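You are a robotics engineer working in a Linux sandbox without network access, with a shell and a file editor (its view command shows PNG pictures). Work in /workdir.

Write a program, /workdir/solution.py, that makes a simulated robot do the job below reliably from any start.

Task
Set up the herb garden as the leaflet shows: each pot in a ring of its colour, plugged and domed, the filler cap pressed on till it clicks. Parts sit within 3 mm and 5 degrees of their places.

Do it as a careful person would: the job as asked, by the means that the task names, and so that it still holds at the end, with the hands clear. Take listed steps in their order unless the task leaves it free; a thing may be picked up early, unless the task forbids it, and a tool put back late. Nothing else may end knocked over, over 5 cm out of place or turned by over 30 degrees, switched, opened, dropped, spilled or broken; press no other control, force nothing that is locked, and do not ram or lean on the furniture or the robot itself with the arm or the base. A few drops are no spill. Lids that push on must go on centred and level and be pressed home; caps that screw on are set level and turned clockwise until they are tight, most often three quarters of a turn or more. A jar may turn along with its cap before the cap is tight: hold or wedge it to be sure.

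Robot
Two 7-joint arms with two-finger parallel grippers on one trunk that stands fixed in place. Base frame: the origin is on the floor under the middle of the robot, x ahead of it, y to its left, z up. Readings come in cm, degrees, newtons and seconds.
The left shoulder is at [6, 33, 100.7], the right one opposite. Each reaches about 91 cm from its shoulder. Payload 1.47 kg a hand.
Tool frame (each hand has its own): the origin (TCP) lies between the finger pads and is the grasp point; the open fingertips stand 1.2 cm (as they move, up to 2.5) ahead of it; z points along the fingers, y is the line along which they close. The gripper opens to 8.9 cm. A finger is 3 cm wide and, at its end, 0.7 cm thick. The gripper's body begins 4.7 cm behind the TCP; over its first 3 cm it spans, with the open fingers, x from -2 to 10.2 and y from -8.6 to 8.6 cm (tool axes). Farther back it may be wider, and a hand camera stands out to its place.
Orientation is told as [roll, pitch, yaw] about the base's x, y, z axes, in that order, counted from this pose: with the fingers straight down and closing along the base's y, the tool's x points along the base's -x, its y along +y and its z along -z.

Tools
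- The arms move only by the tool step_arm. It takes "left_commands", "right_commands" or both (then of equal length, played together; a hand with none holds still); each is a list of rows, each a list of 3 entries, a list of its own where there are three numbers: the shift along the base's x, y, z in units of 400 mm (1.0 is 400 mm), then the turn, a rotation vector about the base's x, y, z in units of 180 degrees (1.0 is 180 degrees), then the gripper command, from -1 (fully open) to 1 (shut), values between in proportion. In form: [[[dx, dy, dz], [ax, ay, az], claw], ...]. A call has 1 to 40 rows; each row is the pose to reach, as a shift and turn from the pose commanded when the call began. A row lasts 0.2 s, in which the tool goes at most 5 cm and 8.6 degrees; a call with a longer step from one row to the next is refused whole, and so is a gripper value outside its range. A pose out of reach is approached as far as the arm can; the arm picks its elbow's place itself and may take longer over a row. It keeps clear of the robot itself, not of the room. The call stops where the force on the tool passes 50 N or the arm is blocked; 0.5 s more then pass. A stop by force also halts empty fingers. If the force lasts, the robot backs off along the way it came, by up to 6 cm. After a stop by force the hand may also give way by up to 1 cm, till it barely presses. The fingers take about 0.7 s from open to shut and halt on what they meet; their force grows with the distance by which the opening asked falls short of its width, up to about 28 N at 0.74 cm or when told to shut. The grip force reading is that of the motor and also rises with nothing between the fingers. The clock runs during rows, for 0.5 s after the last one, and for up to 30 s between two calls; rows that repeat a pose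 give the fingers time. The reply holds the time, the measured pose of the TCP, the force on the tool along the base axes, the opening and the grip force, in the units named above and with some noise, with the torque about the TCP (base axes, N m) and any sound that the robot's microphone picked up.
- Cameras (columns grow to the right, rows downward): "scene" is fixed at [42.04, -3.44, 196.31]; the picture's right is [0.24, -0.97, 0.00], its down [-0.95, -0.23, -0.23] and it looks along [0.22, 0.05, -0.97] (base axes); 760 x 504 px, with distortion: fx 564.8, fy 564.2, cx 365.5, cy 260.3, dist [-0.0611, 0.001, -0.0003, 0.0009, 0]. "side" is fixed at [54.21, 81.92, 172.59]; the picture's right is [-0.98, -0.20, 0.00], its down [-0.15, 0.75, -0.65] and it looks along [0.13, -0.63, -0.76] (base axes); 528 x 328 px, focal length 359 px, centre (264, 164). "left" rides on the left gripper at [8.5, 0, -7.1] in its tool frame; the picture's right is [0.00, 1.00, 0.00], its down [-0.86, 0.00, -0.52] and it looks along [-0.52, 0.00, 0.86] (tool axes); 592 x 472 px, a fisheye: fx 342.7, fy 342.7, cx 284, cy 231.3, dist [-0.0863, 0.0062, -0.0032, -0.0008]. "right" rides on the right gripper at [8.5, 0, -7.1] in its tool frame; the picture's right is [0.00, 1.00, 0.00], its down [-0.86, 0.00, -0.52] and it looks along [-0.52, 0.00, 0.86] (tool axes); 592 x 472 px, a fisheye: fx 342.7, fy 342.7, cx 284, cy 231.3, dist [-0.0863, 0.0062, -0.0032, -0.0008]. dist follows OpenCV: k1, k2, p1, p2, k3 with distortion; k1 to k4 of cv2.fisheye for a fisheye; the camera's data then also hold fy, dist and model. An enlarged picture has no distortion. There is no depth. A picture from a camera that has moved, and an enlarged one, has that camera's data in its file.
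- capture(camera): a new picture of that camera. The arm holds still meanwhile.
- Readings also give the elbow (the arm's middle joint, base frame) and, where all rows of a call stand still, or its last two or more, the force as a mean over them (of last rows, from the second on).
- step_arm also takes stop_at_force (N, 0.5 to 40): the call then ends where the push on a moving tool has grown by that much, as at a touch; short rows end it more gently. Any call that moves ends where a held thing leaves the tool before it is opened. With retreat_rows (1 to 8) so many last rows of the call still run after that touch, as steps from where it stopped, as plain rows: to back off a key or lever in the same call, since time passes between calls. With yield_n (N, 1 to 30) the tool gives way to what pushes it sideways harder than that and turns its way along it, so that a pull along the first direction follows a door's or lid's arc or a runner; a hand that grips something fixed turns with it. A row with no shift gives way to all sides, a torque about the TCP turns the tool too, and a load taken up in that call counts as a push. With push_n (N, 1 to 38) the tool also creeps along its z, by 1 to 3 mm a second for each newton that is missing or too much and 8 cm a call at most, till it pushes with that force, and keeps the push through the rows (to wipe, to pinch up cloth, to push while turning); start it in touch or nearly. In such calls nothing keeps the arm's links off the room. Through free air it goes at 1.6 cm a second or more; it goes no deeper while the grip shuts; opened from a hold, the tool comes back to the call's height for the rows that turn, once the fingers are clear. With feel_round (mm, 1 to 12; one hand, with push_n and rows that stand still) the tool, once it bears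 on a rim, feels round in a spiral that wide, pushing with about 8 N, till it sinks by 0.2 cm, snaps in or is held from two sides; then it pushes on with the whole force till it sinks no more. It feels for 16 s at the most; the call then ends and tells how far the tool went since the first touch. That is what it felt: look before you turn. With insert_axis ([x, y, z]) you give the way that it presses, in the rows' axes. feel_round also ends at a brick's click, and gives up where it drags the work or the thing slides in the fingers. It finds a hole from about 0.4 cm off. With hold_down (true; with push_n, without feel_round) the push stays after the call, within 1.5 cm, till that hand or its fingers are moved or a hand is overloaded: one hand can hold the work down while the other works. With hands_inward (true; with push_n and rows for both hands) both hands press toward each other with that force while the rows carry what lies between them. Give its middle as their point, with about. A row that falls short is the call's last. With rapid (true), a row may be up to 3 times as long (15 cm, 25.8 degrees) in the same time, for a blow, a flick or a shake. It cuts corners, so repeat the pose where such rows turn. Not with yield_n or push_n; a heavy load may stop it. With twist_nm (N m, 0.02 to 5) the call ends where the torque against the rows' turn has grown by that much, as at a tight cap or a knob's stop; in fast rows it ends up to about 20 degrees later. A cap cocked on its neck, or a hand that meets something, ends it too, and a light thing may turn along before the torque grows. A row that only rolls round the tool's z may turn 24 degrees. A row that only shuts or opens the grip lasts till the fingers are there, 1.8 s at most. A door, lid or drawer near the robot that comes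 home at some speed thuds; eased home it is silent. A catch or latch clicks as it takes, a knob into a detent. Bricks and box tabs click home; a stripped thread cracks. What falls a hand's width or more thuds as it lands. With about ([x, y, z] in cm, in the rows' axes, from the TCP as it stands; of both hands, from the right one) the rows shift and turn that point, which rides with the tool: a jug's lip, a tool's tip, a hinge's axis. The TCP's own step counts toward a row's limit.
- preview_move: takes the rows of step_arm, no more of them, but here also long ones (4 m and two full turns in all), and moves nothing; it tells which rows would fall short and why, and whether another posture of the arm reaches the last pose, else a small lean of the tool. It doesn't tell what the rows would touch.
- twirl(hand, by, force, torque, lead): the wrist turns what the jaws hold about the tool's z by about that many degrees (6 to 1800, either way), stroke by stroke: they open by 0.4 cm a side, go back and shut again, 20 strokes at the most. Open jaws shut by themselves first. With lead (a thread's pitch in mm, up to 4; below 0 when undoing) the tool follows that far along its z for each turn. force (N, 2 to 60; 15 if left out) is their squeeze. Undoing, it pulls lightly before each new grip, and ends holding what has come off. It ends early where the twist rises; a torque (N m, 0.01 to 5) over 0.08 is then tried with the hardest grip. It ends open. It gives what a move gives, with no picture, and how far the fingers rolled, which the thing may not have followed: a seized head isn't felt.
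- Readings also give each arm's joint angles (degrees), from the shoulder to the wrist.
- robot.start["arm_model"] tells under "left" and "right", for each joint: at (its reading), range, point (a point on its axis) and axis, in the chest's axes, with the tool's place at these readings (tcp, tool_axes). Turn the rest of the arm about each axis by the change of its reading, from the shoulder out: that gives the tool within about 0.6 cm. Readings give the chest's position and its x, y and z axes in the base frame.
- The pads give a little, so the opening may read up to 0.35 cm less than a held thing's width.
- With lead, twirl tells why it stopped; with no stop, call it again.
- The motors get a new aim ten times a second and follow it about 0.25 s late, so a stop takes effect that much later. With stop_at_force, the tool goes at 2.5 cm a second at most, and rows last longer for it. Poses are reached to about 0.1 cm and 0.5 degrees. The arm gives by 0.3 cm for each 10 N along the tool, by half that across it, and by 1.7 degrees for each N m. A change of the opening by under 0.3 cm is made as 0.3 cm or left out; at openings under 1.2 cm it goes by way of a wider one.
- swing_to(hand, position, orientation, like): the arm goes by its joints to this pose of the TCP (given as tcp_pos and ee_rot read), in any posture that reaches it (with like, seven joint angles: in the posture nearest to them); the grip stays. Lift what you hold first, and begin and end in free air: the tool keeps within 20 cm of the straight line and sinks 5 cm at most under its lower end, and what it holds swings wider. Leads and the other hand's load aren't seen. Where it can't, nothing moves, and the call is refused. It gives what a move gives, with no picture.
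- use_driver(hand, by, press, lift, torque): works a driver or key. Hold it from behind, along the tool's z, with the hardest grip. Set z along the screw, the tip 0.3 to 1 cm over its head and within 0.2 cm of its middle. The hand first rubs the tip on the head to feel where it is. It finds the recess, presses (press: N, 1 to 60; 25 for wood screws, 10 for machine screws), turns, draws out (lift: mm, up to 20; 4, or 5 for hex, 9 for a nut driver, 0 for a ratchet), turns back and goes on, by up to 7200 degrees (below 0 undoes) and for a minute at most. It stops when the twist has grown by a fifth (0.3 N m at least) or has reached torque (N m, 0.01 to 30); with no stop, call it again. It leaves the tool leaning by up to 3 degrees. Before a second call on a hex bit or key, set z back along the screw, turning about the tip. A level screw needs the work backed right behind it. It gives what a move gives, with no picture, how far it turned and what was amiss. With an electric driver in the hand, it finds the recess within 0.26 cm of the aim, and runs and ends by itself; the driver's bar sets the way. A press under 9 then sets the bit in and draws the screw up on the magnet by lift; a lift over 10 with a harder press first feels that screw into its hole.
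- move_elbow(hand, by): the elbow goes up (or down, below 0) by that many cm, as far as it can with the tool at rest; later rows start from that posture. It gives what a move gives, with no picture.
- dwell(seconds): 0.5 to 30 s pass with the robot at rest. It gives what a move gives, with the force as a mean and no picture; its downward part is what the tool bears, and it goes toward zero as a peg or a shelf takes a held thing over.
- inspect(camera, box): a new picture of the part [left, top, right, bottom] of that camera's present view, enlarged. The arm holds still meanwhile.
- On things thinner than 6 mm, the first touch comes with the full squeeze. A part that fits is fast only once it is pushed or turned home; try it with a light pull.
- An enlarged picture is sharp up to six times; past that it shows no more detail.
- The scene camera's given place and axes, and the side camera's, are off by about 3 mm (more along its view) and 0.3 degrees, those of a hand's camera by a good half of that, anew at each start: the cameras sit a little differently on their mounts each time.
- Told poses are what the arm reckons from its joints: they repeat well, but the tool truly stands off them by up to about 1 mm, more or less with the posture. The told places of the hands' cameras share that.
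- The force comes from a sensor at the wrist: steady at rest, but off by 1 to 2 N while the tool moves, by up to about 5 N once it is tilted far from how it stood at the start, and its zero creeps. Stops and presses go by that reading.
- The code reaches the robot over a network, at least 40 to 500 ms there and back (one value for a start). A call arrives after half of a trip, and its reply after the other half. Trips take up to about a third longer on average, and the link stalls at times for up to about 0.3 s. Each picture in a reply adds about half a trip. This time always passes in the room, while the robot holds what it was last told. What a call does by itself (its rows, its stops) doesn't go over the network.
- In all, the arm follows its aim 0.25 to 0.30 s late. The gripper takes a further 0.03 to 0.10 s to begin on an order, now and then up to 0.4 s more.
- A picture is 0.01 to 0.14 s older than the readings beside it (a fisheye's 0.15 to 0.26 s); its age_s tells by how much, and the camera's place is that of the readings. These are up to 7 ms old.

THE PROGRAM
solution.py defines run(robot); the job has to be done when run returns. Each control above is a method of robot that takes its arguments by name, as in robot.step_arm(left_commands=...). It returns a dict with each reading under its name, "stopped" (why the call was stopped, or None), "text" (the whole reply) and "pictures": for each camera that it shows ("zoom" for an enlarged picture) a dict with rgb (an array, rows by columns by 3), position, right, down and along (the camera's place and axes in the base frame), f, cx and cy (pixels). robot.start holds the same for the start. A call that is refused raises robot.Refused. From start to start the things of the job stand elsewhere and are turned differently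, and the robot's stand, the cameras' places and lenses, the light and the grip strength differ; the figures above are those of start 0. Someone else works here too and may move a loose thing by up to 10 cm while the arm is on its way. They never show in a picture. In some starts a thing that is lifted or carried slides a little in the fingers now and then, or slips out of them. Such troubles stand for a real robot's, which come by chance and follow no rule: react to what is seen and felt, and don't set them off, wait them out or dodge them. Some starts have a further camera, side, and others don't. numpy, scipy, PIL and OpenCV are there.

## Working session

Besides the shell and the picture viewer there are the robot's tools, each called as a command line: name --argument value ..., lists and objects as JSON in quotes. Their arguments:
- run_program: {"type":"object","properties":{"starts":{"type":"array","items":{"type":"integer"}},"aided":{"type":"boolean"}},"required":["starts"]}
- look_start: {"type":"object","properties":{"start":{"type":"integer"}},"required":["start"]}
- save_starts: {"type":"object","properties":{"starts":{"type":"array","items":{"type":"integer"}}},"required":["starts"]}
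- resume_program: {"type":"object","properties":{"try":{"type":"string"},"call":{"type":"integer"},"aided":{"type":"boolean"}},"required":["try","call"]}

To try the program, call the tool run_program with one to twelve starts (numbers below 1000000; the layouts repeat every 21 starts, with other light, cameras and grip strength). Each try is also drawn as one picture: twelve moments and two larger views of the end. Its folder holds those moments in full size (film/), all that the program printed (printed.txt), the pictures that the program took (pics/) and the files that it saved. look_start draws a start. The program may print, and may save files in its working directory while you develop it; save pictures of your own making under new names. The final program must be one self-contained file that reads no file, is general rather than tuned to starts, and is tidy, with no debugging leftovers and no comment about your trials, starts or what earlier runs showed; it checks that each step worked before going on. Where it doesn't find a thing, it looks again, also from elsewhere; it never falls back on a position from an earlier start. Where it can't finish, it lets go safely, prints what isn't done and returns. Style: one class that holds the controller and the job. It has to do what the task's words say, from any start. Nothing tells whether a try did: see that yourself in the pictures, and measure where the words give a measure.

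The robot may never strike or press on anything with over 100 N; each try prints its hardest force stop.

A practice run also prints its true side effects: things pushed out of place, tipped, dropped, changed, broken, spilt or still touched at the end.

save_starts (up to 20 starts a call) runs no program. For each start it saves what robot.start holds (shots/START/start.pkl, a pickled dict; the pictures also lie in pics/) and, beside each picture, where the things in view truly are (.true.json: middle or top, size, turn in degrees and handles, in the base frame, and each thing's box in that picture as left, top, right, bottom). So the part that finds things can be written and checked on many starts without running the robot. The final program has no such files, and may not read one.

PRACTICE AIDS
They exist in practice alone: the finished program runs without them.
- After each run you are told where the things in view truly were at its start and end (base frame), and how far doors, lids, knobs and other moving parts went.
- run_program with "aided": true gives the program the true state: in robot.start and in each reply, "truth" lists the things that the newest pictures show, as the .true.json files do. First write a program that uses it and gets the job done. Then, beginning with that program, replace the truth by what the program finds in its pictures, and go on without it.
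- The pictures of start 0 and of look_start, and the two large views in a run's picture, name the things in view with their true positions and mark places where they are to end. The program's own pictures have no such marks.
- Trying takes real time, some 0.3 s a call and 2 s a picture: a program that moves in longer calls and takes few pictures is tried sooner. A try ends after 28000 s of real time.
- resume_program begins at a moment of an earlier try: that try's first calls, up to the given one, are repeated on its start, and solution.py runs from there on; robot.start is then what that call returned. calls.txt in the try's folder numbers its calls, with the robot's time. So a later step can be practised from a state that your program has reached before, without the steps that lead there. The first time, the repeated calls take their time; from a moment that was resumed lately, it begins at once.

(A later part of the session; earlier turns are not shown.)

```bash
cd /workdir && wc -l dev/sol.py && sed -n 1,420p dev/sol.py
```

```text
1270 dev/sol.py
"""Sets up the herb garden: deck, pots, plugs, domes and filler cap, in the leaflet's order.

The fixed camera tells roughly where things are. A hand's camera then measures each thing just before it is
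taken, once more in the fingers, and after it is let go. Lengths are in cm, angles in degrees, forces in N.
"""
from collections import Counter
from itertools import product
from types import SimpleNamespace as Record

import cv2
import numpy as np
from scipy.spatial.transform import Rotation

UP = np.array([0.0, 0.0, 1.0])
LEVEL = np.eye(3)


# ---------------------------------------------------------------- geometry

def turn(vector):
    """Rotation matrix of a rotation vector."""
    return Rotation.from_rotvec(vector, degrees=True).as_matrix()


def turn_between(start, end):
    """Rotation vector that takes one set of axes to another."""
    return Rotation.from_matrix(end @ start.T).as_rotvec(degrees=True)


def heading(azimuth):
    return np.array([np.cos(np.radians(azimuth)), np.sin(np.radians(azimuth)), 0.0])


def angle_of(cosine):
    return np.degrees(np.arccos(np.clip(cosine, -1, 1)))


def lean_of(frame):
    return angle_of(frame.axes[2, 2])


def upright(frame):
    return bool(lean_of(frame) < 6)


def leaning(azimuth, lean):
    """Axes of a thing whose top leans toward the azimuth."""
    return turn(azimuth * UP) @ turn([0, lean, 0])


def apart(a, b):
    """Distance of two places as seen from above."""
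    return float(np.hypot(a[0] - b[0], a[1] - b[1]))


def pose(place, axes=LEVEL):
    """A frame: its origin and a matrix whose columns are its axes."""
    return Record(place=np.array(place, float), axes=axes)


def between(start, end, share):
    """The frame a share of the way from one to another."""
    return pose(start.place + share * (end.place - start.place),
                turn(share * turn_between(start.axes, end.axes)) @ start.axes)


def placed(frame, points):
    """Points given in a frame, as they lie outside it."""
    return frame.place + np.asarray(points, float) @ frame.axes.T


def nested(frame, inner):
    """A frame given in another, as it lies outside that one."""
    return pose(placed(frame, inner.place), frame.axes @ inner.axes)


def inverse(frame):
    return pose(-frame.place @ frame.axes, frame.axes.T)


def raised(frame, height):
    return pose(frame.place + height * UP, frame.axes)


def circle(radius, height, at=(0.0, 0.0), count=40):
    a = np.arange(count) * 2 * np.pi / count
    return np.c_[at[0] + radius * np.cos(a), at[1] + radius * np.sin(a), np.full(count, height)]


def lathe(*profile):
    """Points of a convex body of revolution, from (radius, height) pairs."""
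    return np.vstack([circle(radius, height) for radius, height in profile])


def lattice(xs, ys, zs):
    return np.stack(np.meshgrid(xs, ys, zs, indexing="ij"), -1).reshape(-1, 3).astype(float)


def block(xs, ys, zs, step):
    """Points that fill a box, at most a step apart."""
    return lattice(*(np.linspace(a, b, int(abs(b - a) / step) + 2) for a, b in (xs, ys, zs)))


# ---------------------------------------------------------------- the kit

COLOURS = {  # hue from, hue to, saturation from, saturation to
    "green": (85, 165, 0.38, 1.0), "yellow": (34, 62, 0.58, 1.0), "purple": (250, 340, 0.2, 1.0),
    "blue": (185, 240, 0.25, 1.0), "brown": (5, 38, 0.22, 0.68), "sage": (60, 130, 0.15, 0.5),
    "pale": (0, 360, 0.0, 0.45),
}
POT_COLOURS = ("green", "yellow", "purple")
WHITE = np.array([1.09, 1.0, 0.9])  # in the room's warm light

TABLE_HEIGHT = 76.0
TRAY_FLOOR = 0.4
DECK_ON_RAILS = 2.2
DECK_ON_TANK = 5.0

# The deck's frame lies at the foot of its knob, x toward the back row and y away from the filler.
# The tank's frame is that of a deck that sits in it. The frame of a round part lies in the middle of its foot.
RINGS = lattice([3.9, -3.9], [11.25, 3.75, -3.75], [0])[[0, 3, 1, 4, 2, 5]]
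NECK = np.array([-4.0, -9.0, 0.0])
DECK_CORNER = np.array([-7.75, -11.25, -0.6])
TANK_CORNERS = lattice([-7.72, 7.72], [-11.22, 14.72], [0.25, -5])

# A shape has convex bodies, whose outline shows; marks, which are loops of points with the kind of line that they
# show as and the elevations that they show from; points inside its paint; and the size of the finest detail
# (grain) that a search has to heed.
ABOVE, BELOW = (17, 90), (-90, -17)
SHAPES = {
    "tank": Record(
        bodies=[np.vstack([circle(0.5, at[2], at, 16) for at in TANK_CORNERS])],
        marks=[],
        paint=lattice([-5, 0, 5], np.linspace(-8, 12, 5), [-0.5]),
        outline="green", count=120, colours=("sage",), grain=0.25, middle=(0, 1.75, 0), radius=15.0),
    "deck": Record(
        bodies=[],
        marks=[(circle(3.0, 0, at), "tinted", ABOVE) for at in RINGS],
        paint=np.vstack([circle(2.6, 0, at, 6) for at in RINGS]),
        outline="edge", count=0, colours=POT_COLOURS, grain=0.25, middle=(0, 1.75, 0), radius=15.0),
    "pot": Record(
        bodies=[lathe((1.7, 0), (2.0, 2.8)), lathe((2.585, 2.8), (2.585, 3.1)), lathe((2.12, 3.1), (2.12, 4.3))],
        marks=[(circle(2.12, 4.3), "edge", ABOVE), (circle(1.83, 4.3), "edge", ABOVE),
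               (circle(1.7, 0), "edge", BELOW)],
        paint=np.vstack([circle(1.98, 4.2, count=8), circle(2.3, 3.0, count=8)]),
        outline="edge", count=48, colours=POT_COLOURS, grain=0.12, middle=(0, 0, 2.5), radius=2.6),
    "plug": Record(
        bodies=[lathe((1.305, 0), (1.63, 2.6), (1.63, 5.1))],
        marks=[(circle(1.63, 5.1, count=24), "edge", ABOVE), (circle(0.29, 5.1, count=16), "dark", ABOVE),
               (circle(1.305, 0, count=24), "edge", BELOW)],
        paint=np.vstack([circle(1.2, 4.7, count=8), circle(0.9, 0.8, count=6)]),
        outline="edge", count=56, colours=("brown",), grain=0.12, middle=(0, 0, 2.6), radius=1.65),
    "dome": Record(
        bodies=[lathe((2.57, 0), (2.53, 3.0), (2.35, 3.6), (1.8, 4.15), (0.9, 4.5))],
        marks=[(circle(0.27, 4.45, count=24), "dark", ABOVE), (circle(0.27, 4.4, count=24), "dark", BELOW),
               (circle(2.567, 0.25, count=48), "bright", (30, 90)),
               (circle(2.567, 0.25, count=48), "bright", (-90, -30)),
               (circle(2.6, 0, count=24), "edge", (-30, 30)), (circle(2.6, 0.3, count=24), "edge", (-30, 30))],
        paint=np.vstack([circle(1.8, 0.5, count=8), circle(1.8, 3.0, count=8)]),
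        outline="edge", count=40, colours=("pale",), grain=0.08, middle=(0, 0, 2.2), radius=2.6),
    "cap": Record(
        bodies=[lathe((1.53, 0), (1.53, 1.8))],
        marks=[(circle(1.53, 1.8, count=24), "edge", ABOVE), (circle(1.53, 0, count=24), "edge", BELOW),
               (circle(1.14, 0.05, count=48), "dark", BELOW)],
        paint=np.vstack([circle(1.3, 1.6, count=8), circle(1.3, 0.3, count=8)]),
        outline="edge", count=56, colours=("blue",), grain=0.12, middle=(0, 0, 0.9), radius=1.55),
}
SHAPES["garden"] = Record(**dict(vars(SHAPES["tank"]), marks=SHAPES["deck"].marks, colours=("pale",), paint=np.vstack(
    [lattice([0, 3, 6], [-10.3, -8.3], [0]), lattice([-7], [-7, 0, 7.5, 14], [0])])))

# What is sure to show of a seated part.
TOPS = {kind: Record(bodies=[], middle=shape.middle, marks=[mark for mark in shape.marks if mark[2] == ABOVE])
        for kind, shape in SHAPES.items()}

# How an upright part is taken: its width there, the height that the pads go down to and by how much a tray's rim
# may stop them short of it, how far their corner may stand back from its axis, and the room left on the way down.
# A fallen part is taken at one of its waists (a width and a height each) or, if they are flat, by its ends.
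GRIPS = {
    "deck": Record(width=2.1, limit=0.7, slack=0.5, setbacks=(0.7,), room=1.5,
                   waists=[(2.1, 1.6)], ends=[]),
    "pot": Record(width=4.25, limit=3.35, slack=0.4, setbacks=(0.0,), room=1.5,
                  waists=[(5.17, 2.95)], ends=[4.3]),
    "plug": Record(width=3.26, limit=4.1, slack=0.4, setbacks=(0.0,), room=1.5,
                   waists=[(3.26, 3.0), (3.26, 3.8), (2.98, 1.4)], ends=[5.1]),
    "dome": Record(width=5.06, limit=1.45, slack=0.5, setbacks=(0.2, 0.8), room=1.5,
                   waists=[(5.08, 1.6), (5.08, 2.5)], ends=[]),
    "cap": Record(width=3.06, limit=0.45, slack=0.85, setbacks=(0.0, 0.5), room=0.7,
                  waists=[(3.06, 0.5), (3.06, 1.3)], ends=[1.8]),
}

# The height of a seated part's foot over the deck, how far over that lies the rim that it has to pass, the play
# that it has in that rim, and at how many places of the pattern below it is tried after each look.
SEATS = {
    "pot": Record(foot=-2.8, rim=2.8, play=0.4, touches=(1, 1, 7)),
    "plug": Record(foot=-2.45, rim=3.95, play=0.4, touches=(1, 1, 7)),
    "dome": Record(foot=0.3, rim=1.2, play=0.25, touches=(1, 1, 7)),
    "cap": Record(foot=0.15, rim=0.65, play=0.1, touches=(19,)),
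}
PATTERN = np.vstack([np.zeros(3), -circle(1, 0, count=6), -circle(1.9, 0, count=12)])

# The axes that a round part may come to rest with: on its foot, on its head, askew or on its side.
LYING = [LEVEL, leaning(0, 180)] + [leaning(azimuth, lean)
                                    for lean, step in ((22, 60), (45, 30), (76, 15), (90, 15))
                                    for azimuth in range(0, 360, step)]


def middle_of(thing):
    return placed(thing, SHAPES[thing.kind].middle)


def sort_of(thing):
    return thing.kind, thing.colour


def distinct(*lists):
    """The parts of some lists, without those that stand where an earlier one does."""
    kept = []
    for part in sum(lists, []):
        if all(apart(middle_of(part), middle_of(other)) > 2.5 for other in kept):
            kept.append(part)
    return kept


def surface_of(kind):
    """Points that span a thing, in its own frame."""
    return np.vstack(SHAPES[kind].bodies or [lattice([-7.75, 7.75], [-11.25, 14.75], [-0.6, 0])])


def resting(kind, floor, axes):
    """Height and axes of a part that rests on a floor."""
    return floor - (surface_of(kind) @ axes[2]).min(), axes


# ---------------------------------------------------------------- seeing

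def project(pic, points):
    """Pixels of points given in the base frame."""
    d = np.asarray(points, float) - pic["position"]
    x, y, z = d @ pic["right"], d @ pic["down"], d @ pic["along"]
    k = pic.get("dist")
    if k is not None and pic["model"] == "fisheye":
        r = np.hypot(x, y) + 1e-9
        t = np.minimum(np.arctan2(r, z), 1.45)
        s = t * (1 + k[0] * t**2 + k[1] * t**4 + k[2] * t**6 + k[3] * t**8) / r
        u, v = x * s, y * s
    else:
        u, v = x / np.maximum(z, 0.1), y / np.maximum(z, 0.1)
        if k is not None:
            q = np.minimum(u * u + v * v, 2.0)
            s = 1 + k[0] * q + k[1] * q**2 + k[4] * q**3
            u, v = (u * s + 2 * k[2] * u * v + k[3] * (q + 2 * u * u),
                    v * s + 2 * k[3] * u * v + k[2] * (q + 2 * v * v))
    return np.stack([pic["f"] * u + pic["cx"], pic.get("fy", pic["f"]) * v + pic["cy"]], -1)


def scale_at(pic, place):
    """Pixels to a centimetre at a place."""
    return np.linalg.norm(project(pic, place + 0.1 * pic["down"]) - project(pic, place)) * 10


def sample(image, pixels):
    pixels = pixels.astype(np.float32)
    return cv2.remap(image, pixels[..., 0], pixels[..., 1], cv2.INTER_LINEAR)


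def colour_gains(image, share):
    """Factors that take out a camera's colour cast, given that the palest share of an image shows white things."""
    pixels = image[image.max(2) < 250] + 1.0
    if len(pixels) < 100:
        return np.ones(3)
    white = pixels[pixels[:, 2] >= np.quantile(pixels[:, 2], 1 - share)]
    return WHITE / np.median(white / white[:, 1:2], 0)


def prepared(pic, gains):
    """The picture in its true colours, with a smoothed copy and a mask of where nothing is known to block the view."""
    rgb = (pic["rgb"] * gains).astype(np.float32)
    clear = np.zeros(rgb.shape[:2], np.float32)
    clear[4:-4, 4:-4] = 1
    return dict(pic, rgb=rgb, soft=cv2.GaussianBlur(rgb, (0, 0), 0.8), clear=clear, maps={})


def masked(pic, bodies):
    """The picture with what lies behind some convex bodies left out."""
    clear = pic["clear"].copy()
    for body in bodies:
        cv2.fillConvexPoly(clear, cv2.convexHull(np.clip(project(pic, body), -9000, 9000).astype(np.int32)), 0)
    return dict(pic, clear=clear)


def colour_mask(pic, colours):
    hue, saturation, _ = cv2.split(cv2.cvtColor(pic["soft"], cv2.COLOR_RGB2HSV))
    return np.any([(hue >= a) & (hue <= b) & (saturation >= c) & (saturation <= d)
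                   for a, b, c, d in (COLOURS[name] for name in colours)], 0).astype(np.float32)


def colour_share(pics, points, colour):
    """The share of the visible ones of some points that show in a colour."""
    clear = np.array([sample(pic["clear"], project(pic, points)[None]) for pic in pics])
    painted = np.array([sample(colour_mask(pic, [colour]), project(pic, points)[None]) for pic in pics])
    return float((painted * clear).sum() / max(clear.sum(), 1))


def contour(pic, shape, frame):
    """Points of a shape (in its own frame) that show as lines, their normals in the picture, and their kinds."""
    points, normals, kinds, hulls = [np.zeros((0, 3))], [np.zeros((0, 2))], [], []
    for body in shape.bodies:
        pixels = project(pic, placed(frame, body))
        order = cv2.convexHull(pixels.astype(np.float32), returnPoints=False)[:, 0]
        hulls.append((body[order], pixels[order], np.roll(pixels[order], -1, 0) - pixels[order]))
    for i, (ring, _, sides) in enumerate(hulls):
        length = np.linalg.norm(sides, axis=1) + 1e-9
        ends = np.cumsum(length)
        at = (np.arange(shape.count) + 0.5) * ends[-1] / shape.count
        j = np.searchsorted(ends, at)
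        share = ((at - ends[j]) / length[j] + 1)[:, None]
        own = ring[j] * (1 - share) + np.roll(ring, -1, 0)[j] * share
        pixels = project(pic, placed(frame, own))
        free = np.ones(shape.count, bool)
        for _, cover, edges in hulls[:i] + hulls[i + 1:]:
            free &= ((pixels[:, None] - cover) * edges[:, ::-1] * [1, -1]).sum(2).max(1) > 0
        points.append(own[free])
        normals.append((sides[j, ::-1] * [1, -1] / length[j, None])[free])
        kinds += [shape.outline] * free.sum()
    for loop, kind, (lowest, highest) in shape.marks:
        view = placed(inverse(frame), pic["position"]) - loop.mean(0)
        if lowest <= 90 - angle_of(view[2] / np.linalg.norm(view)) <= highest:
            pixels = project(pic, placed(frame, loop))
            along = np.roll(pixels, -1, 0) - np.roll(pixels, 1, 0)
            normal = along[:, ::-1] * [1, -1] / (np.linalg.norm(along, axis=1)[:, None] + 1e-9)
            points.append(loop)
            normals.append(normal * np.sign((normal * (pixels - pixels.mean(0))).sum()))
            kinds += [kind] * len(loop)
    return np.vstack(points), np.vstack(normals), np.array(kinds)


def line_maps(rgb, shrink):
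    """How clearly a shrunk image shows an edge (maps 0 to 7) or a bright line (8 to 15) in eight directions."""
    image = cv2.GaussianBlur(cv2.resize(rgb, None, fx=shrink, fy=shrink, interpolation=cv2.INTER_AREA), (0, 0), 0.7)
    grey = image.mean(2)
    level = cv2.blur(grey, (9, 9)) + 25
    tint = image - 0.65 * grey[..., None]
    dx, dy = (cv2.Sobel(tint, -1, i, 1 - i) / 8 for i in (1, 0))
    ways = circle(1, 0, count=16)[:8, :2].astype(np.float32)
    edges = np.array([np.linalg.norm(dx * c + dy * s, axis=2) for c, s in ways]) / level
    pixels = np.dstack(np.meshgrid(np.arange(grey.shape[1]), np.arange(grey.shape[0])))
    ridges = np.array([grey - np.maximum(sample(grey, pixels + way), sample(grey, pixels - way))
                       for way in 2 * ways]) / level
    maps = []
    for lines in (edges, ridges):
        floor = np.percentile(np.abs(lines), 40) + 0.001
        clean = np.maximum(lines - np.maximum(np.roll(lines, 4, 0), 0), 0)**2
        maps += [cv2.dilate(m, np.ones((2, 2), np.uint8)) for m in clean / (clean + (2.5 * floor)**2)]
    return np.array(maps, np.float32)


def new_lines(pic, shrink):
    """The line maps of a picture, less those of an earlier image of the same view if it has one."""
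    if shrink not in pic["maps"]:
        earlier = line_maps(pic["earlier"], shrink) if pic.get("earlier") is not None else 0
        pic["maps"][shrink] = np.maximum(line_maps(pic["rgb"], shrink) - earlier, 0)
    return pic["maps"][shrink]


def search(pic, shape, colours, centre, half, stances):
    """Try a shape with its middle anywhere within half of a centre, in some stances (a height and axes each).

    Gives the promising frames with their scores, the best first."""
    shrink = min(1.0, round(1 / (shape.grain * scale_at(pic, centre)), 2))
    maps = new_lines(pic, shrink)
    size = maps.shape[:0:-1]
    clear = cv2.resize(pic["clear"], size, interpolation=cv2.INTER_AREA)
    paint = cv2.resize(colour_mask(pic, colours), size, interpolation=cv2.INTER_AREA)
    maps = np.concatenate([maps * clear + 0.3 * (1 - clear), [paint * clear + 0.4 * (1 - clear)]])

    def read(points, layers, shifts):
        pixels = ((project(pic, points + np.eye(3, k=-1)[:, None]) + 0.5) * shrink).astype(np.float32)
        at, slopes = pixels[0], pixels[1:] - pixels[0]
        u, v = (np.clip((at[:, i] + shifts @ slopes[..., i]).astype(np.int32), 0, size[i] - 1) for i in (0, 1))
        return maps[layers, v, u].mean(1)

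    cells = int(np.ceil(2 * half / min(25.0, np.linalg.norm(centre - pic["position"]) / 2.5)))
    middles = (np.arange(cells) + 0.5) * 2 * half / cells - half
    steps = np.arange(-half / cells, half / cells, 1.3 * shape.grain)
    grid = lattice(steps, steps, [0])[:, :2].astype(np.float32)
    tries = []
    for middle in centre + lattice(middles, middles, [0]):
        for height, axes in stances:
            frame = pose([*(middle - axes @ shape.middle)[:2], height], axes)
            own, normals, kinds = contour(pic, shape, frame)
            shifts = grid[read(placed(frame, shape.paint[::5]), 16, grid) > 0.3]
            if len(own) < 10 or not len(shifts):
                continue
            lines = placed(frame, own)
            directions = np.round(np.arctan2(normals[:, 1], normals[:, 0]) * 8 / np.pi).astype(int) % 8
            layers = directions + 8 * (kinds == "bright")
            painted = read(placed(frame, shape.paint), 16, shifts)
            keep = np.argsort(-read(lines[::5], layers[::5], shifts) * painted)[:len(grid) // 25 + 30]
            shifts = shifts[keep]
            score = read(lines, layers, shifts) * painted[keep]
            while score.max() > 0.3:
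                best = score.argmax()
                tries.append(Record(place=frame.place + [*shifts[best], 0], axes=axes, score=float(score[best])))
                score[np.linalg.norm(shifts - shifts[best], axis=1) < 2] = 0
    return sorted(tries, key=lambda frame: -frame.score)


def find_lines(pic, pixels, normals, kinds, scale, reach):
    """How far (cm) along each normal the picture shows the wanted kind of line, and how clearly."""
    step = max(0.6, scale * 0.012)
    span = max(1, round(max(1.0, scale * 0.03) / step))
    half = int(reach * scale / step) + 2 * span + 2
    offsets = np.arange(-half, half + 1) * step
    sideways = max(1.0, 0.05 * scale) * normals[:, None, ::-1] * [1, -1]
    path = pixels[:, None] + offsets[:, None] * normals[:, None]
    colour = sum(sample(pic["soft"], path + i * sideways) for i in (-1, 0, 1)) / 3
    grey = colour.mean(2)

    def rise(values):
        return np.roll(values, -span, 1) - np.roll(values, span, 1)
```

```bash
cd /workdir && sed -n 420,830p dev/sol.py
```

```text
        return np.roll(values, -span, 1) - np.roll(values, span, 1)

    responses = {
        "edge": np.linalg.norm(rise(colour - 0.65 * grey[..., None]), axis=2),
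        "dark": 0.6 * rise(grey),
        "tinted": rise(colour.min(2)),
        "green": -rise(colour[..., 1] - colour[..., 0]),
        "bright": grey - np.maximum(np.roll(grey, 2 * span, 1), np.roll(grey, -2 * span, 1)),
    }
    strength = sum(response * (kinds == kind)[:, None] for kind, response in responses.items())
    strength /= grey.mean(1, keepdims=True) + 25
    near = np.abs(offsets) <= reach * scale + step
    near[:2 * span + 1] = near[-2 * span - 1:] = False
    peak = (strength >= np.roll(strength, 1, 1)) & (strength > np.roll(strength, -1, 1)) & near
    best = (np.maximum(strength, 0) * peak * np.exp(-0.6 * (offsets / (reach * scale + step))**2)).argmax(1)
    row = np.arange(len(best))
    a, b, c = (strength[row, np.clip(best + i, 0, len(offsets) - 1)] for i in (-1, 0, 1))
    fine = np.clip(0.5 * (a - c) / np.minimum(a - 2 * b + c, -1e-9), -0.5, 0.5)
    return (offsets[best] + fine * step) / scale, np.maximum(b, 0) * peak[row, best]


def leeway(shift, rise, lean=0.0, spin=0.0, axes=LEVEL):
    """The ways in which a pose may well be off, as rows of a shift and a turn, told along the given axes."""
    sizes = np.r_[np.broadcast_to(shift, 2), rise, np.broadcast_to(lean, 2), spin]
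    return (np.kron(np.eye(2), axes.T) * sizes[:, None])[sizes > 0]


def fit(pics, shape, start, freedom, reach=0.35):
    """Fit a shape to the lines of some pictures, looking for them within an ever shorter reach.

    Gives its frame, with the share (match) and the number (support) of its visible lines that were found."""
    def frame_of(values):
        change = values @ freedom
        pivot = placed(start, shape.middle)
        return pose(pivot + change[:3] + turn(change[3:]) @ (start.place - pivot), turn(change[3:]) @ start.axes)

    state = np.zeros(len(freedom))
    for reach in np.geomspace(reach, 0.1, 3 + int(4 * reach)):
        now, *nearby = (frame_of(values) for values in state + 0.01 * np.eye(len(state) + 1, len(state), k=-1))
        found = []
        for pic in pics:
            own, normals, kinds = contour(pic, shape, now)
            pixels = project(pic, placed(now, own))
            seen = sample(pic["clear"], pixels[None])[0] > 0.99 if len(own) else np.zeros(0, bool)
            if seen.sum() >= max(10, 0.15 * len(own)):
                own, normals, kinds, pixels = own[seen], normals[seen], kinds[seen], pixels[seen]
                scale = scale_at(pic, placed(now, own.mean(0)))
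                slopes = [((project(pic, placed(frame, own)) - pixels) * normals).sum(1) * 100 / scale
                          for frame in nearby]
                noise = np.maximum(np.where(kinds == "green", 0.06, 0.025), 0.4 / scale)
                found.append(np.column_stack([*find_lines(pic, pixels, normals, kinds, scale, reach), noise, *slopes]))
        if not found:
            return Record(place=start.place, axes=start.axes, match=0.0, support=0.0)
        found = np.vstack(found)
        offset, noise, slopes = found[:, 0], found[:, 2], found[:, 3:]
        trust = np.clip((found[:, 1] - 0.015) / 0.05, 0, 1)
        change = np.zeros(len(state))
        for width in np.geomspace(reach, max(noise.min(), reach / 4), 5):
            weighted = slopes.T * trust / (1 + ((offset - slopes @ change) / width)**2)**2 / (4 * noise)**2
            change = np.linalg.solve(weighted @ slopes + np.eye(len(state)), weighted @ offset - state)
        state = state + change
    hits = trust * (np.abs(offset - slopes @ change) < 2.2 * noise)
    return Record(**vars(frame_of(state)), match=float(hits.mean()), support=float(hits.sum()))


# ---------------------------------------------------------------- the robot

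SHOULDERS = {"left": np.array([6.0, 33.0, 100.7]), "right": np.array([6.0, -33.0, 100.7])}
FINGERS_DOWN = np.diag([-1.0, 1.0, -1.0])
WIDEST = 8.9
CAMERA = np.array([8.5, 0.0, -7.1])
SIGHT = np.array([-0.52, 0.0, 0.854])
SPINS = [pose([0, 0, 0], turn(spin * UP)) for spin in range(0, 360, 10)]


def tool_of(readings, hand):
    return pose(readings[hand + "_tcp_pos"],
                Rotation.from_euler("xyz", readings[hand + "_ee_rot"], degrees=True).as_matrix() @ FINGERS_DOWN)


def tool_axes(azimuth, tilt):
    """Tool axes with the fingers tilted from straight down toward the azimuth, and the camera on that side."""
    return leaning(azimuth, -tilt) @ np.diag([1.0, -1.0, -1.0])


def bearing(hand, place):
    """Azimuth of a place as seen from the shoulder."""
    x, y, _ = place - SHOULDERS[hand]
    return np.degrees(np.arctan2(y, x))


def station(hand, azimuth):
    """A tool pose close to the robot, high up and short of the table."""
    return pose(SHOULDERS[hand] + 41 * heading(azimuth) + 7 * UP, tool_axes(azimuth, 30))


def in_reach(hand, tool):
    """Whether the wrist that goes with a tool pose lies within the arm's length of the shoulder."""
    x, y, z = placed(inverse(tool), SHOULDERS[hand])
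    return np.hypot(z + 24.7, np.hypot(x, y) - 7.6) < 64.0


def strain(hand, tool):
    """How awkward a tool pose is for the arm; infinite if it can't work there."""
    if tool.axes[2, 2] > -0.3 or not (in_reach(hand, tool) and in_reach(hand, raised(tool, 9))):
        return np.inf
    swivel = angle_of(tool.axes[:, 1] @ heading(bearing(hand, tool.place) - 90))
    return 0.01 * swivel if swivel < 150 else np.inf


def fingertip(width):
    """How far the fingers reach past the tool's origin at an opening."""
    return np.interp(width, [0.0, 3.2, 4.3, 5.2, 7.0, 8.9], [2.5, 2.35, 2.3, 2.15, 1.8, 1.2])


def finger_blocks(width):
    """Boxes of points round the fingers and their links, in the tool's frame."""
    tip, side = fingertip(width), width / 2
    finger = [block((-1.5, 1.5), (side, side + 0.73), (tip - 3.9, tip - 0.1), 0.8),
              block((-0.8, 0.8), (side + 0.73, side + 1.3), (tip - 3.9, tip - 0.8), 0.8),
              block((-1.0, 1.0), (side + 0.5, side + 1.9), (tip - 5.1, tip - 3.9), 1.5),
              block((-1.2, 1.2), (side + 1.9, side + 3.4), (tip - 6.5, tip - 5.3), 1.6),
              block((-1.2, 1.2), (side + 3.4, min(side + 4.8, 8.6)), (tip - 8.0, tip - 6.5), 1.6)]
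    return finger + [points * [1, -1, 1] for points in finger]


def hand_points(width):
    """Points of the fingers, the gripper's body, the wrist and the camera, in the tool's frame."""
    return np.vstack(finger_blocks(width) + [block((-2.0, 2.7), (-5.2, 5.2), (-7.0, -4.7), 2.4),
                                             block((-5.9, -3.3), (-3.0, 3.0), (-12.2, -8.2), 3.0),
                                             block((6.0, 11.0), (-2.5, 2.5), (-10.0, -6.0), 3.0)])


def open_fingers(width):
    """The exact shape of the wide open fingertips, in the tool's frame."""
    arc = np.linspace(0, np.pi / 2, 4)
    half = np.array([(side * (breadth - 0.3 + 0.3 * np.sin(a)), width / 2 + depth, z)
                     for depth, tip, breadth in ((0, 1.12, 1.446), (0.233, 1.229, 1.565), (0.726, 1.229, 1.565))
                     for side in (-1, 1) for a in arc for z in (tip - 0.3 + 0.3 * np.cos(a), tip - 3.9)])
    return Record(bodies=[half, half * [1, -1, 1]], outline="dark", count=120, marks=[], middle=(0, 0, 0))


def corner_grip(width, limit, tilt, setback):
    """Tool frame in a part's frame, with the fingers tilted from its axis and their lower corner at a height."""
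    axes = tool_axes(0, tilt)
    return pose(np.array([-setback, 0, limit + 0.3]) - axes @ [-1.25, 0, fingertip(width) - 0.3], axes)


def grips_for(part):
    """Yields the ways to hold a part as it stands or lies: a cost, a width and the tool's frame in the part's."""
    data = GRIPS[part.kind]
    if upright(part):
        for tilt, setback in product(range(20, 61, 5), data.setbacks):
            lead = 0.7 * (heading(tilt)[0] - heading(tilt)[1])
            grip = corner_grip(data.width, data.limit, tilt, setback + lead)
            yield 0.02 * abs(tilt - 30) + 0.3 * setback, data.width, grip
    else:
        for tilt, (width, height), side in product(range(-150, 151, 10), data.waists, (-1.05, 0, 1.05)):
            axes = tool_axes(0, tilt)
            if not 70 < abs(tilt) < 110:
                yield 0.4 * abs(side), width, pose(height * UP - axes @ [side, 0, fingertip(width) - 0.45], axes)
        for length, roll in product(data.ends, (-90, 90)):
            axes = turn([roll, 0, 0])
            yield 1.0, length, pose(length / 2 * UP - axes @ [0, 0, fingertip(length) - 0.2], axes)


def clearance(points, posts):
    """Least distance of some points from some upright posts (rows of x, y, radius, top and the top's rounding)."""
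    rounding = posts[:, 4]
    out = np.linalg.norm(points[:, None, :2] - posts[:, :2], axis=2) - posts[:, 2] + rounding
    over = points[:, 2:] - posts[:, 3] + rounding
    inside = np.minimum(np.maximum(out, over), 0)
    return (np.hypot(np.maximum(out, 0), np.maximum(over, 0)) + inside - rounding).min()


def exposure(points, kit, height):
    """How far some points dip below a height beside or behind the places of the kit, where other things stand."""
    low = points[points[:, 2] < height]
    over_kit = ((low[:, :1] - kit[:, 0] < 5) & (np.abs(low[:, 1:2] - kit[:, 1]) < 5)).any(1)
    return (height - low[~over_kit, 2]).max(initial=0)


def post_of(thing):
    """The upright post that holds a round part."""
    points, middle = placed(thing, surface_of(thing.kind)), middle_of(thing)
    rounding = {"pot": 0.6, "dome": 1.4}.get(thing.kind, 0.0)
    return [*middle[:2], np.linalg.norm(points[:, :2] - middle[:2], axis=1).max(), points[:, 2].max(), rounding]


def row(start, end, share, width):
    """A row of step_arm that goes a share of the way between two tool poses."""
    return [(share * (end.place - start.place) / 40).tolist(),
            (share * turn_between(start.axes, end.axes) / 180).tolist(),
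            float(np.clip(1 - 2 * width / WIDEST, -1, 1))]


class Gardener:
    """Works with one hand at a time, while the other waits aside. A step that fails raises RuntimeError."""

    def __init__(self, robot):
        self.robot = robot
        self.readings = robot.start
        self.hand = None
        self.aim = None
        self.width = WIDEST
        self.load = None
        self.camera_errors = {}
        self.gains = {}
        self.table = TABLE_HEIGHT
        self.garden = None
        self.rails = None
        self.seats = []
        self.parts = []
        self.spots = []
        self.doubts = []
        self.misses = []
        self.earlier = {}
        self.unsure = False
        self.clicked = False

    # ------------------------------------------------------------ moving

    def tool(self):
        return tool_of(self.readings, self.hand)

    def opening(self):
        return self.readings[self.hand + "_width"]

    def send(self, rows, **options):
        """Play some rows with the working hand, and listen for a click."""
        self.readings = self.robot.step_arm(**{self.hand + "_commands": rows}, **options)
        self.clicked |= any(sound in (self.readings.get("heard") or "") for sound in ("click", "snap"))

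    def move(self, target=None, width=None, step=4.5, guard=None):
        """Go straight to a tool pose. Tells whether a push of guard newtons stopped the tool on its way."""
        target = target or self.aim
        self.width = self.width if width is None else width
        count = int(max(np.linalg.norm(target.place - self.aim.place) / step,
                        np.linalg.norm(turn_between(self.aim.axes, target.axes)) / 8)) + 1
        self.send([row(self.aim, target, min(i / count, 1), self.width) for i in range(1, count + 2)],
                  **({"stop_at_force": guard} if guard else {}))
        stopped = self.readings["stopped"]
        short = np.linalg.norm(self.tool().place - target.place) > 1.5
        self.aim = self.tool() if stopped or short else target
        if self.load and (self.opening() < self.load.width - 0.3 or "left the tool" in (stopped or "")):
            kind, self.load = self.load.part.kind, None
            raise RuntimeError(f"the {kind} slipped out of the fingers")
        if (stopped and not guard) or (short and not stopped):
            raise RuntimeError(f"the {self.hand} hand didn't get where it was sent")
        return bool(stopped)

    def route(self, start, end, load=None):
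        """Tool poses that lead up, across and down from one to another, clear of what stands between them."""
        stops = [start, end]
        way = end.place[:2] - start.place[:2]
        if np.linalg.norm(turn_between(start.axes, end.axes)) > 80:
            halfway = (start.place + end.place) / 2
            stops.insert(1, pose(halfway, tool_axes(bearing(self.hand, halfway), 30)))
        points, top = hand_points(WIDEST if load is None else load.width), self.table + 12.5
        if load:
            points = np.vstack([points, placed(load.hold, surface_of(load.part.kind))])
            posts = self.posts(without=load.part)
            along = np.clip((posts[:, :2] - start.place[:2]) @ way / (way @ way + 1e-9), 0, 1)
            gap = np.linalg.norm(posts[:, :2] - start.place[:2] - along[:, None] * way, axis=1) - posts[:, 2]
            top = posts[gap < (SHAPES[load.part.kind].radius + 4 if len(stops) == 2 else 15), 3].max() + 1.6
        hang = max(-(points @ between(a, b, share).axes[2]).min()
                   for a, b in zip(stops, stops[1:]) for share in np.linspace(0, 1, 5))
        return [raised(stop, max(0, top + hang - stop.place[2])) for stop in stops] + [end]

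    def travel(self, target, width=None):
        """Go to a tool pose over the top of things, and bring the fingers to a width once they are clear."""
        for i, stop in enumerate(self.route(self.aim, target, self.load)):
            there = np.linalg.norm(stop.place - self.aim.place) < 0.2 and np.allclose(stop.axes, self.aim.axes)
            if i == 1 or not there:
                self.move(stop, width if i else None)

    def swing(self, azimuth):
        """Go to a station by the joints, into the plain posture with the elbow up."""
        target = station(self.hand, azimuth)
        orientation = Rotation.from_matrix(target.axes @ FINGERS_DOWN).as_euler("xyz", degrees=True)
        posture = [float(azimuth if self.hand == "right" else -azimuth), 20, 0, 110, 0, 30, 0]
        self.readings = self.robot.swing_to(hand=self.hand, position=target.place.tolist(),
                                            orientation=orientation.tolist(), like=posture)
        self.aim = self.tool() if self.readings["stopped"] else target

    def park(self):
        """Take the working hand out of the way and out of the fixed camera's view."""
        if self.hand:
            if apart(self.aim.place, SHOULDERS[self.hand]) > 42 and self.aim.place[2] < 100:
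                self.travel(station(self.hand, bearing(self.hand, self.aim.place)), WIDEST)
            self.swing(46 if self.hand == "left" else -46)
            if self.hand not in self.camera_errors:
                self.calibrate()
            self.hand = None

    def use(self, hand, toward):
        """Make a hand the working one, and straighten its arm if it has wound itself up."""
        joints = self.readings[hand + "_joint angles"]
        if hand != self.hand or abs(joints[2]) > 65 or abs(joints[4]) > 85:
            self.park()
            self.hand, self.width = hand, WIDEST
            self.swing(bearing(hand, toward))

    # ------------------------------------------------------------ looking

    def enlarge(self, camera, centre, half):
        """An enlarged picture of what lies within half of a centre."""
        first = self.robot.start["pictures"][camera]
        if camera in SHOULDERS:
            centre = placed(nested(tool_of(self.robot.start, camera), inverse(self.tool())), centre)
        corners = centre + lattice([-half, half], [-half, half], [0])[:, :2] @ [first["right"], first["down"]]
        pixels = np.clip(project(first, corners), 0, first["rgb"].shape[1::-1]).astype(int)
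        box = pixels.min(0).tolist() + pixels.max(0).tolist()
        return prepared(self.robot.inspect(camera=camera, box=box)["pictures"]["zoom"], self.gains.get(camera, 1))

    def calibrate(self):
        """Learn the camera's colour cast from the gripper's white body, and its true place from the fingers."""
        self.move(width=WIDEST)
        self.readings = self.robot.dwell(seconds=0.6)
        tool = self.tool()
        pic = self.enlarge(self.hand, tool.place, 6.0)
        self.gains.setdefault(self.hand, colour_gains(pic["rgb"][-len(pic["rgb"]) // 14:], 1.0))
        pic["clear"][int(project(pic, placed(tool, [0, 4.4, -0.9]))[1]):] = 0
        seen = fit([pic], open_fingers(self.opening()), tool, leeway(0.5, 0.5), 0.7)
        if seen.match > 0.4:
            self.camera_errors[self.hand] = (tool.place - seen.place) @ tool.axes

    def look(self, centre, half):
        """A picture from the working hand once it has come to rest, with the hand itself left out."""
        self.readings = self.robot.dwell(seconds=0.6)
        pic, tool = self.enlarge(self.hand, centre, half), self.tool()
        pic["position"] = pic["position"] + tool.axes @ self.camera_errors.get(self.hand, np.zeros(3))
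        bodies = finger_blocks(self.opening() - 0.1) + [lattice([2.8, -20], [-9, 9], [-4.6])]
        return masked(pic, [placed(tool, points * [1.1, 1, 1] + [0, 0, 0.15]) for points in bodies])

    def look_from(self, centre, half, distance, back=0.0, least_tilt=30):
        """Go to where the hand's camera is a distance from a centre, as nearly over it as can be, and look."""
        azimuth = bearing(self.hand, centre)
        for tilt in range(least_tilt, 76, 5):
            axes = tool_axes(azimuth, tilt)
            tool = pose(centre - axes @ (distance * SIGHT + CAMERA), axes)
            tool = raised(tool, max(0, self.table + 15 - tool.place[2]))
            if in_reach(self.hand, tool):
                self.travel(pose(tool.place - back * heading(azimuth), axes), WIDEST)
                return self.look(centre, half)
        raise RuntimeError("the place to look at is out of reach")

    def nearest_hand(self, place):
        return min(SHOULDERS, key=lambda hand: apart(place, SHOULDERS[hand]) - 10 * (hand == self.hand))

    def look_twice(self, thing):
        """Pictures of a thing from two sides."""
        radius = SHAPES[thing.kind].radius
        return [self.look_from(middle_of(thing), 0.8 * radius + 5.5, 21 + radius, back) for back in (8, 0)]

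    def overviews(self, big, by_hand):
        """Yields pictures that cover the table between them, each with the centre and half the width of its patch."""
        tiles = lattice([60, 84], np.arange(-54, 67, 24), [self.table + 2])
        if by_hand:
            for centre in tiles[np.argsort(tiles[:, 1], kind="stable")]:
                self.use("left" if centre[1] > 0 else "right", centre)
                yield self.look_from(centre, 30 if big else 17, 50, least_tilt=60), centre, 12
            return
        self.park()
        if big:
            pic = self.robot.capture(camera="scene")["pictures"]["scene"]
            gains = self.gains.setdefault("scene", colour_gains(pic["rgb"], 0.015))
            yield prepared(pic, gains), tiles.mean(0), 60
        else:
            for i, centre in enumerate(tiles):
                pic = self.enlarge("scene", centre, 17)
                yield dict(pic, earlier=self.earlier.setdefault(i, pic["rgb"])), centre, 12

    def identify(self, pics, thing, stances, freedom):
        """The frame near a thing's supposed place that some pictures bear out best."""
        shape = SHAPES[thing.kind]
        colours = [thing.colour] if thing.colour else shape.colours
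        tries = search(pics[-1], shape, colours, middle_of(thing), 3.5, stances)
        frames = [fit(pics, shape, frame, freedom, 0.6) for frame in tries[:min(2 * len(stances), 14)]]
        return max(frames, key=lambda frame: frame.support * frame.match * (20 + frame.axes[:, 2] @ thing.axes[:, 2]),
                   default=Record(place=thing.place, axes=thing.axes, match=0.0, support=0.0))

    def find_large(self, kind, heights, known=None):
        """Measure the tank, the deck or both in one: where it is thought to be, else where some camera finds it."""
        shape = SHAPES[kind]
        stances = [(self.table + height, turn(yaw * UP)) for height in heights for yaw in range(-30, 31, 3)]
        for source in ("memory", "scene", "hand")[known is None:]:
            tries = [known] if source == "memory" else sorted(
                (frame for pic, centre, half in self.overviews(True, source == "hand")
                 for frame in search(pic, shape, shape.colours, centre, half, stances)), key=lambda frame: -frame.score)
            for guess in tries[:1] + [frame for frame in tries if apart(frame.place, tries[0].place) > 6][:1]:
                thing = Record(kind=kind, colour=None, place=guess.place, axes=guess.axes)
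                self.use(self.nearest_hand(thing.place + [0, 15, 0]), thing.place)
                pics = self.look_twice(thing)
                seen = self.identify([self.uncovered(pic) for pic in pics], thing, stances,
                                     leeway(1, 1, 4 if kind == "deck" else 0, 3))
                if seen.match > 0.5:
                    thing.place, thing.axes = seen.place, seen.axes
                    return thing, pics
        raise RuntimeError(f"the {kind} can't be found")

    def survey(self, by_hand=False):
        """List the loose parts that are still needed. Where upright ones don't suffice, look for fallen ones."""
        self.parts = [part for part in self.parts if self.seat_under(part)]
        needs = Counter(sort_of(seat) for seat in self.seats if seat.tries > 0 and not seat.filled)
        needs -= Counter(sort_of(part) for part in self.parts)
        found = {sort: [] for sort in needs}
        for fallen in (False, True):
            lacking = [sort for sort, need in needs.items() if sum(part.sure for part in found[sort]) < need]
            for pic, centre, half in self.overviews(False, by_hand) if lacking else ():
                pic = pic if fallen else dict(pic, earlier=None)
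```

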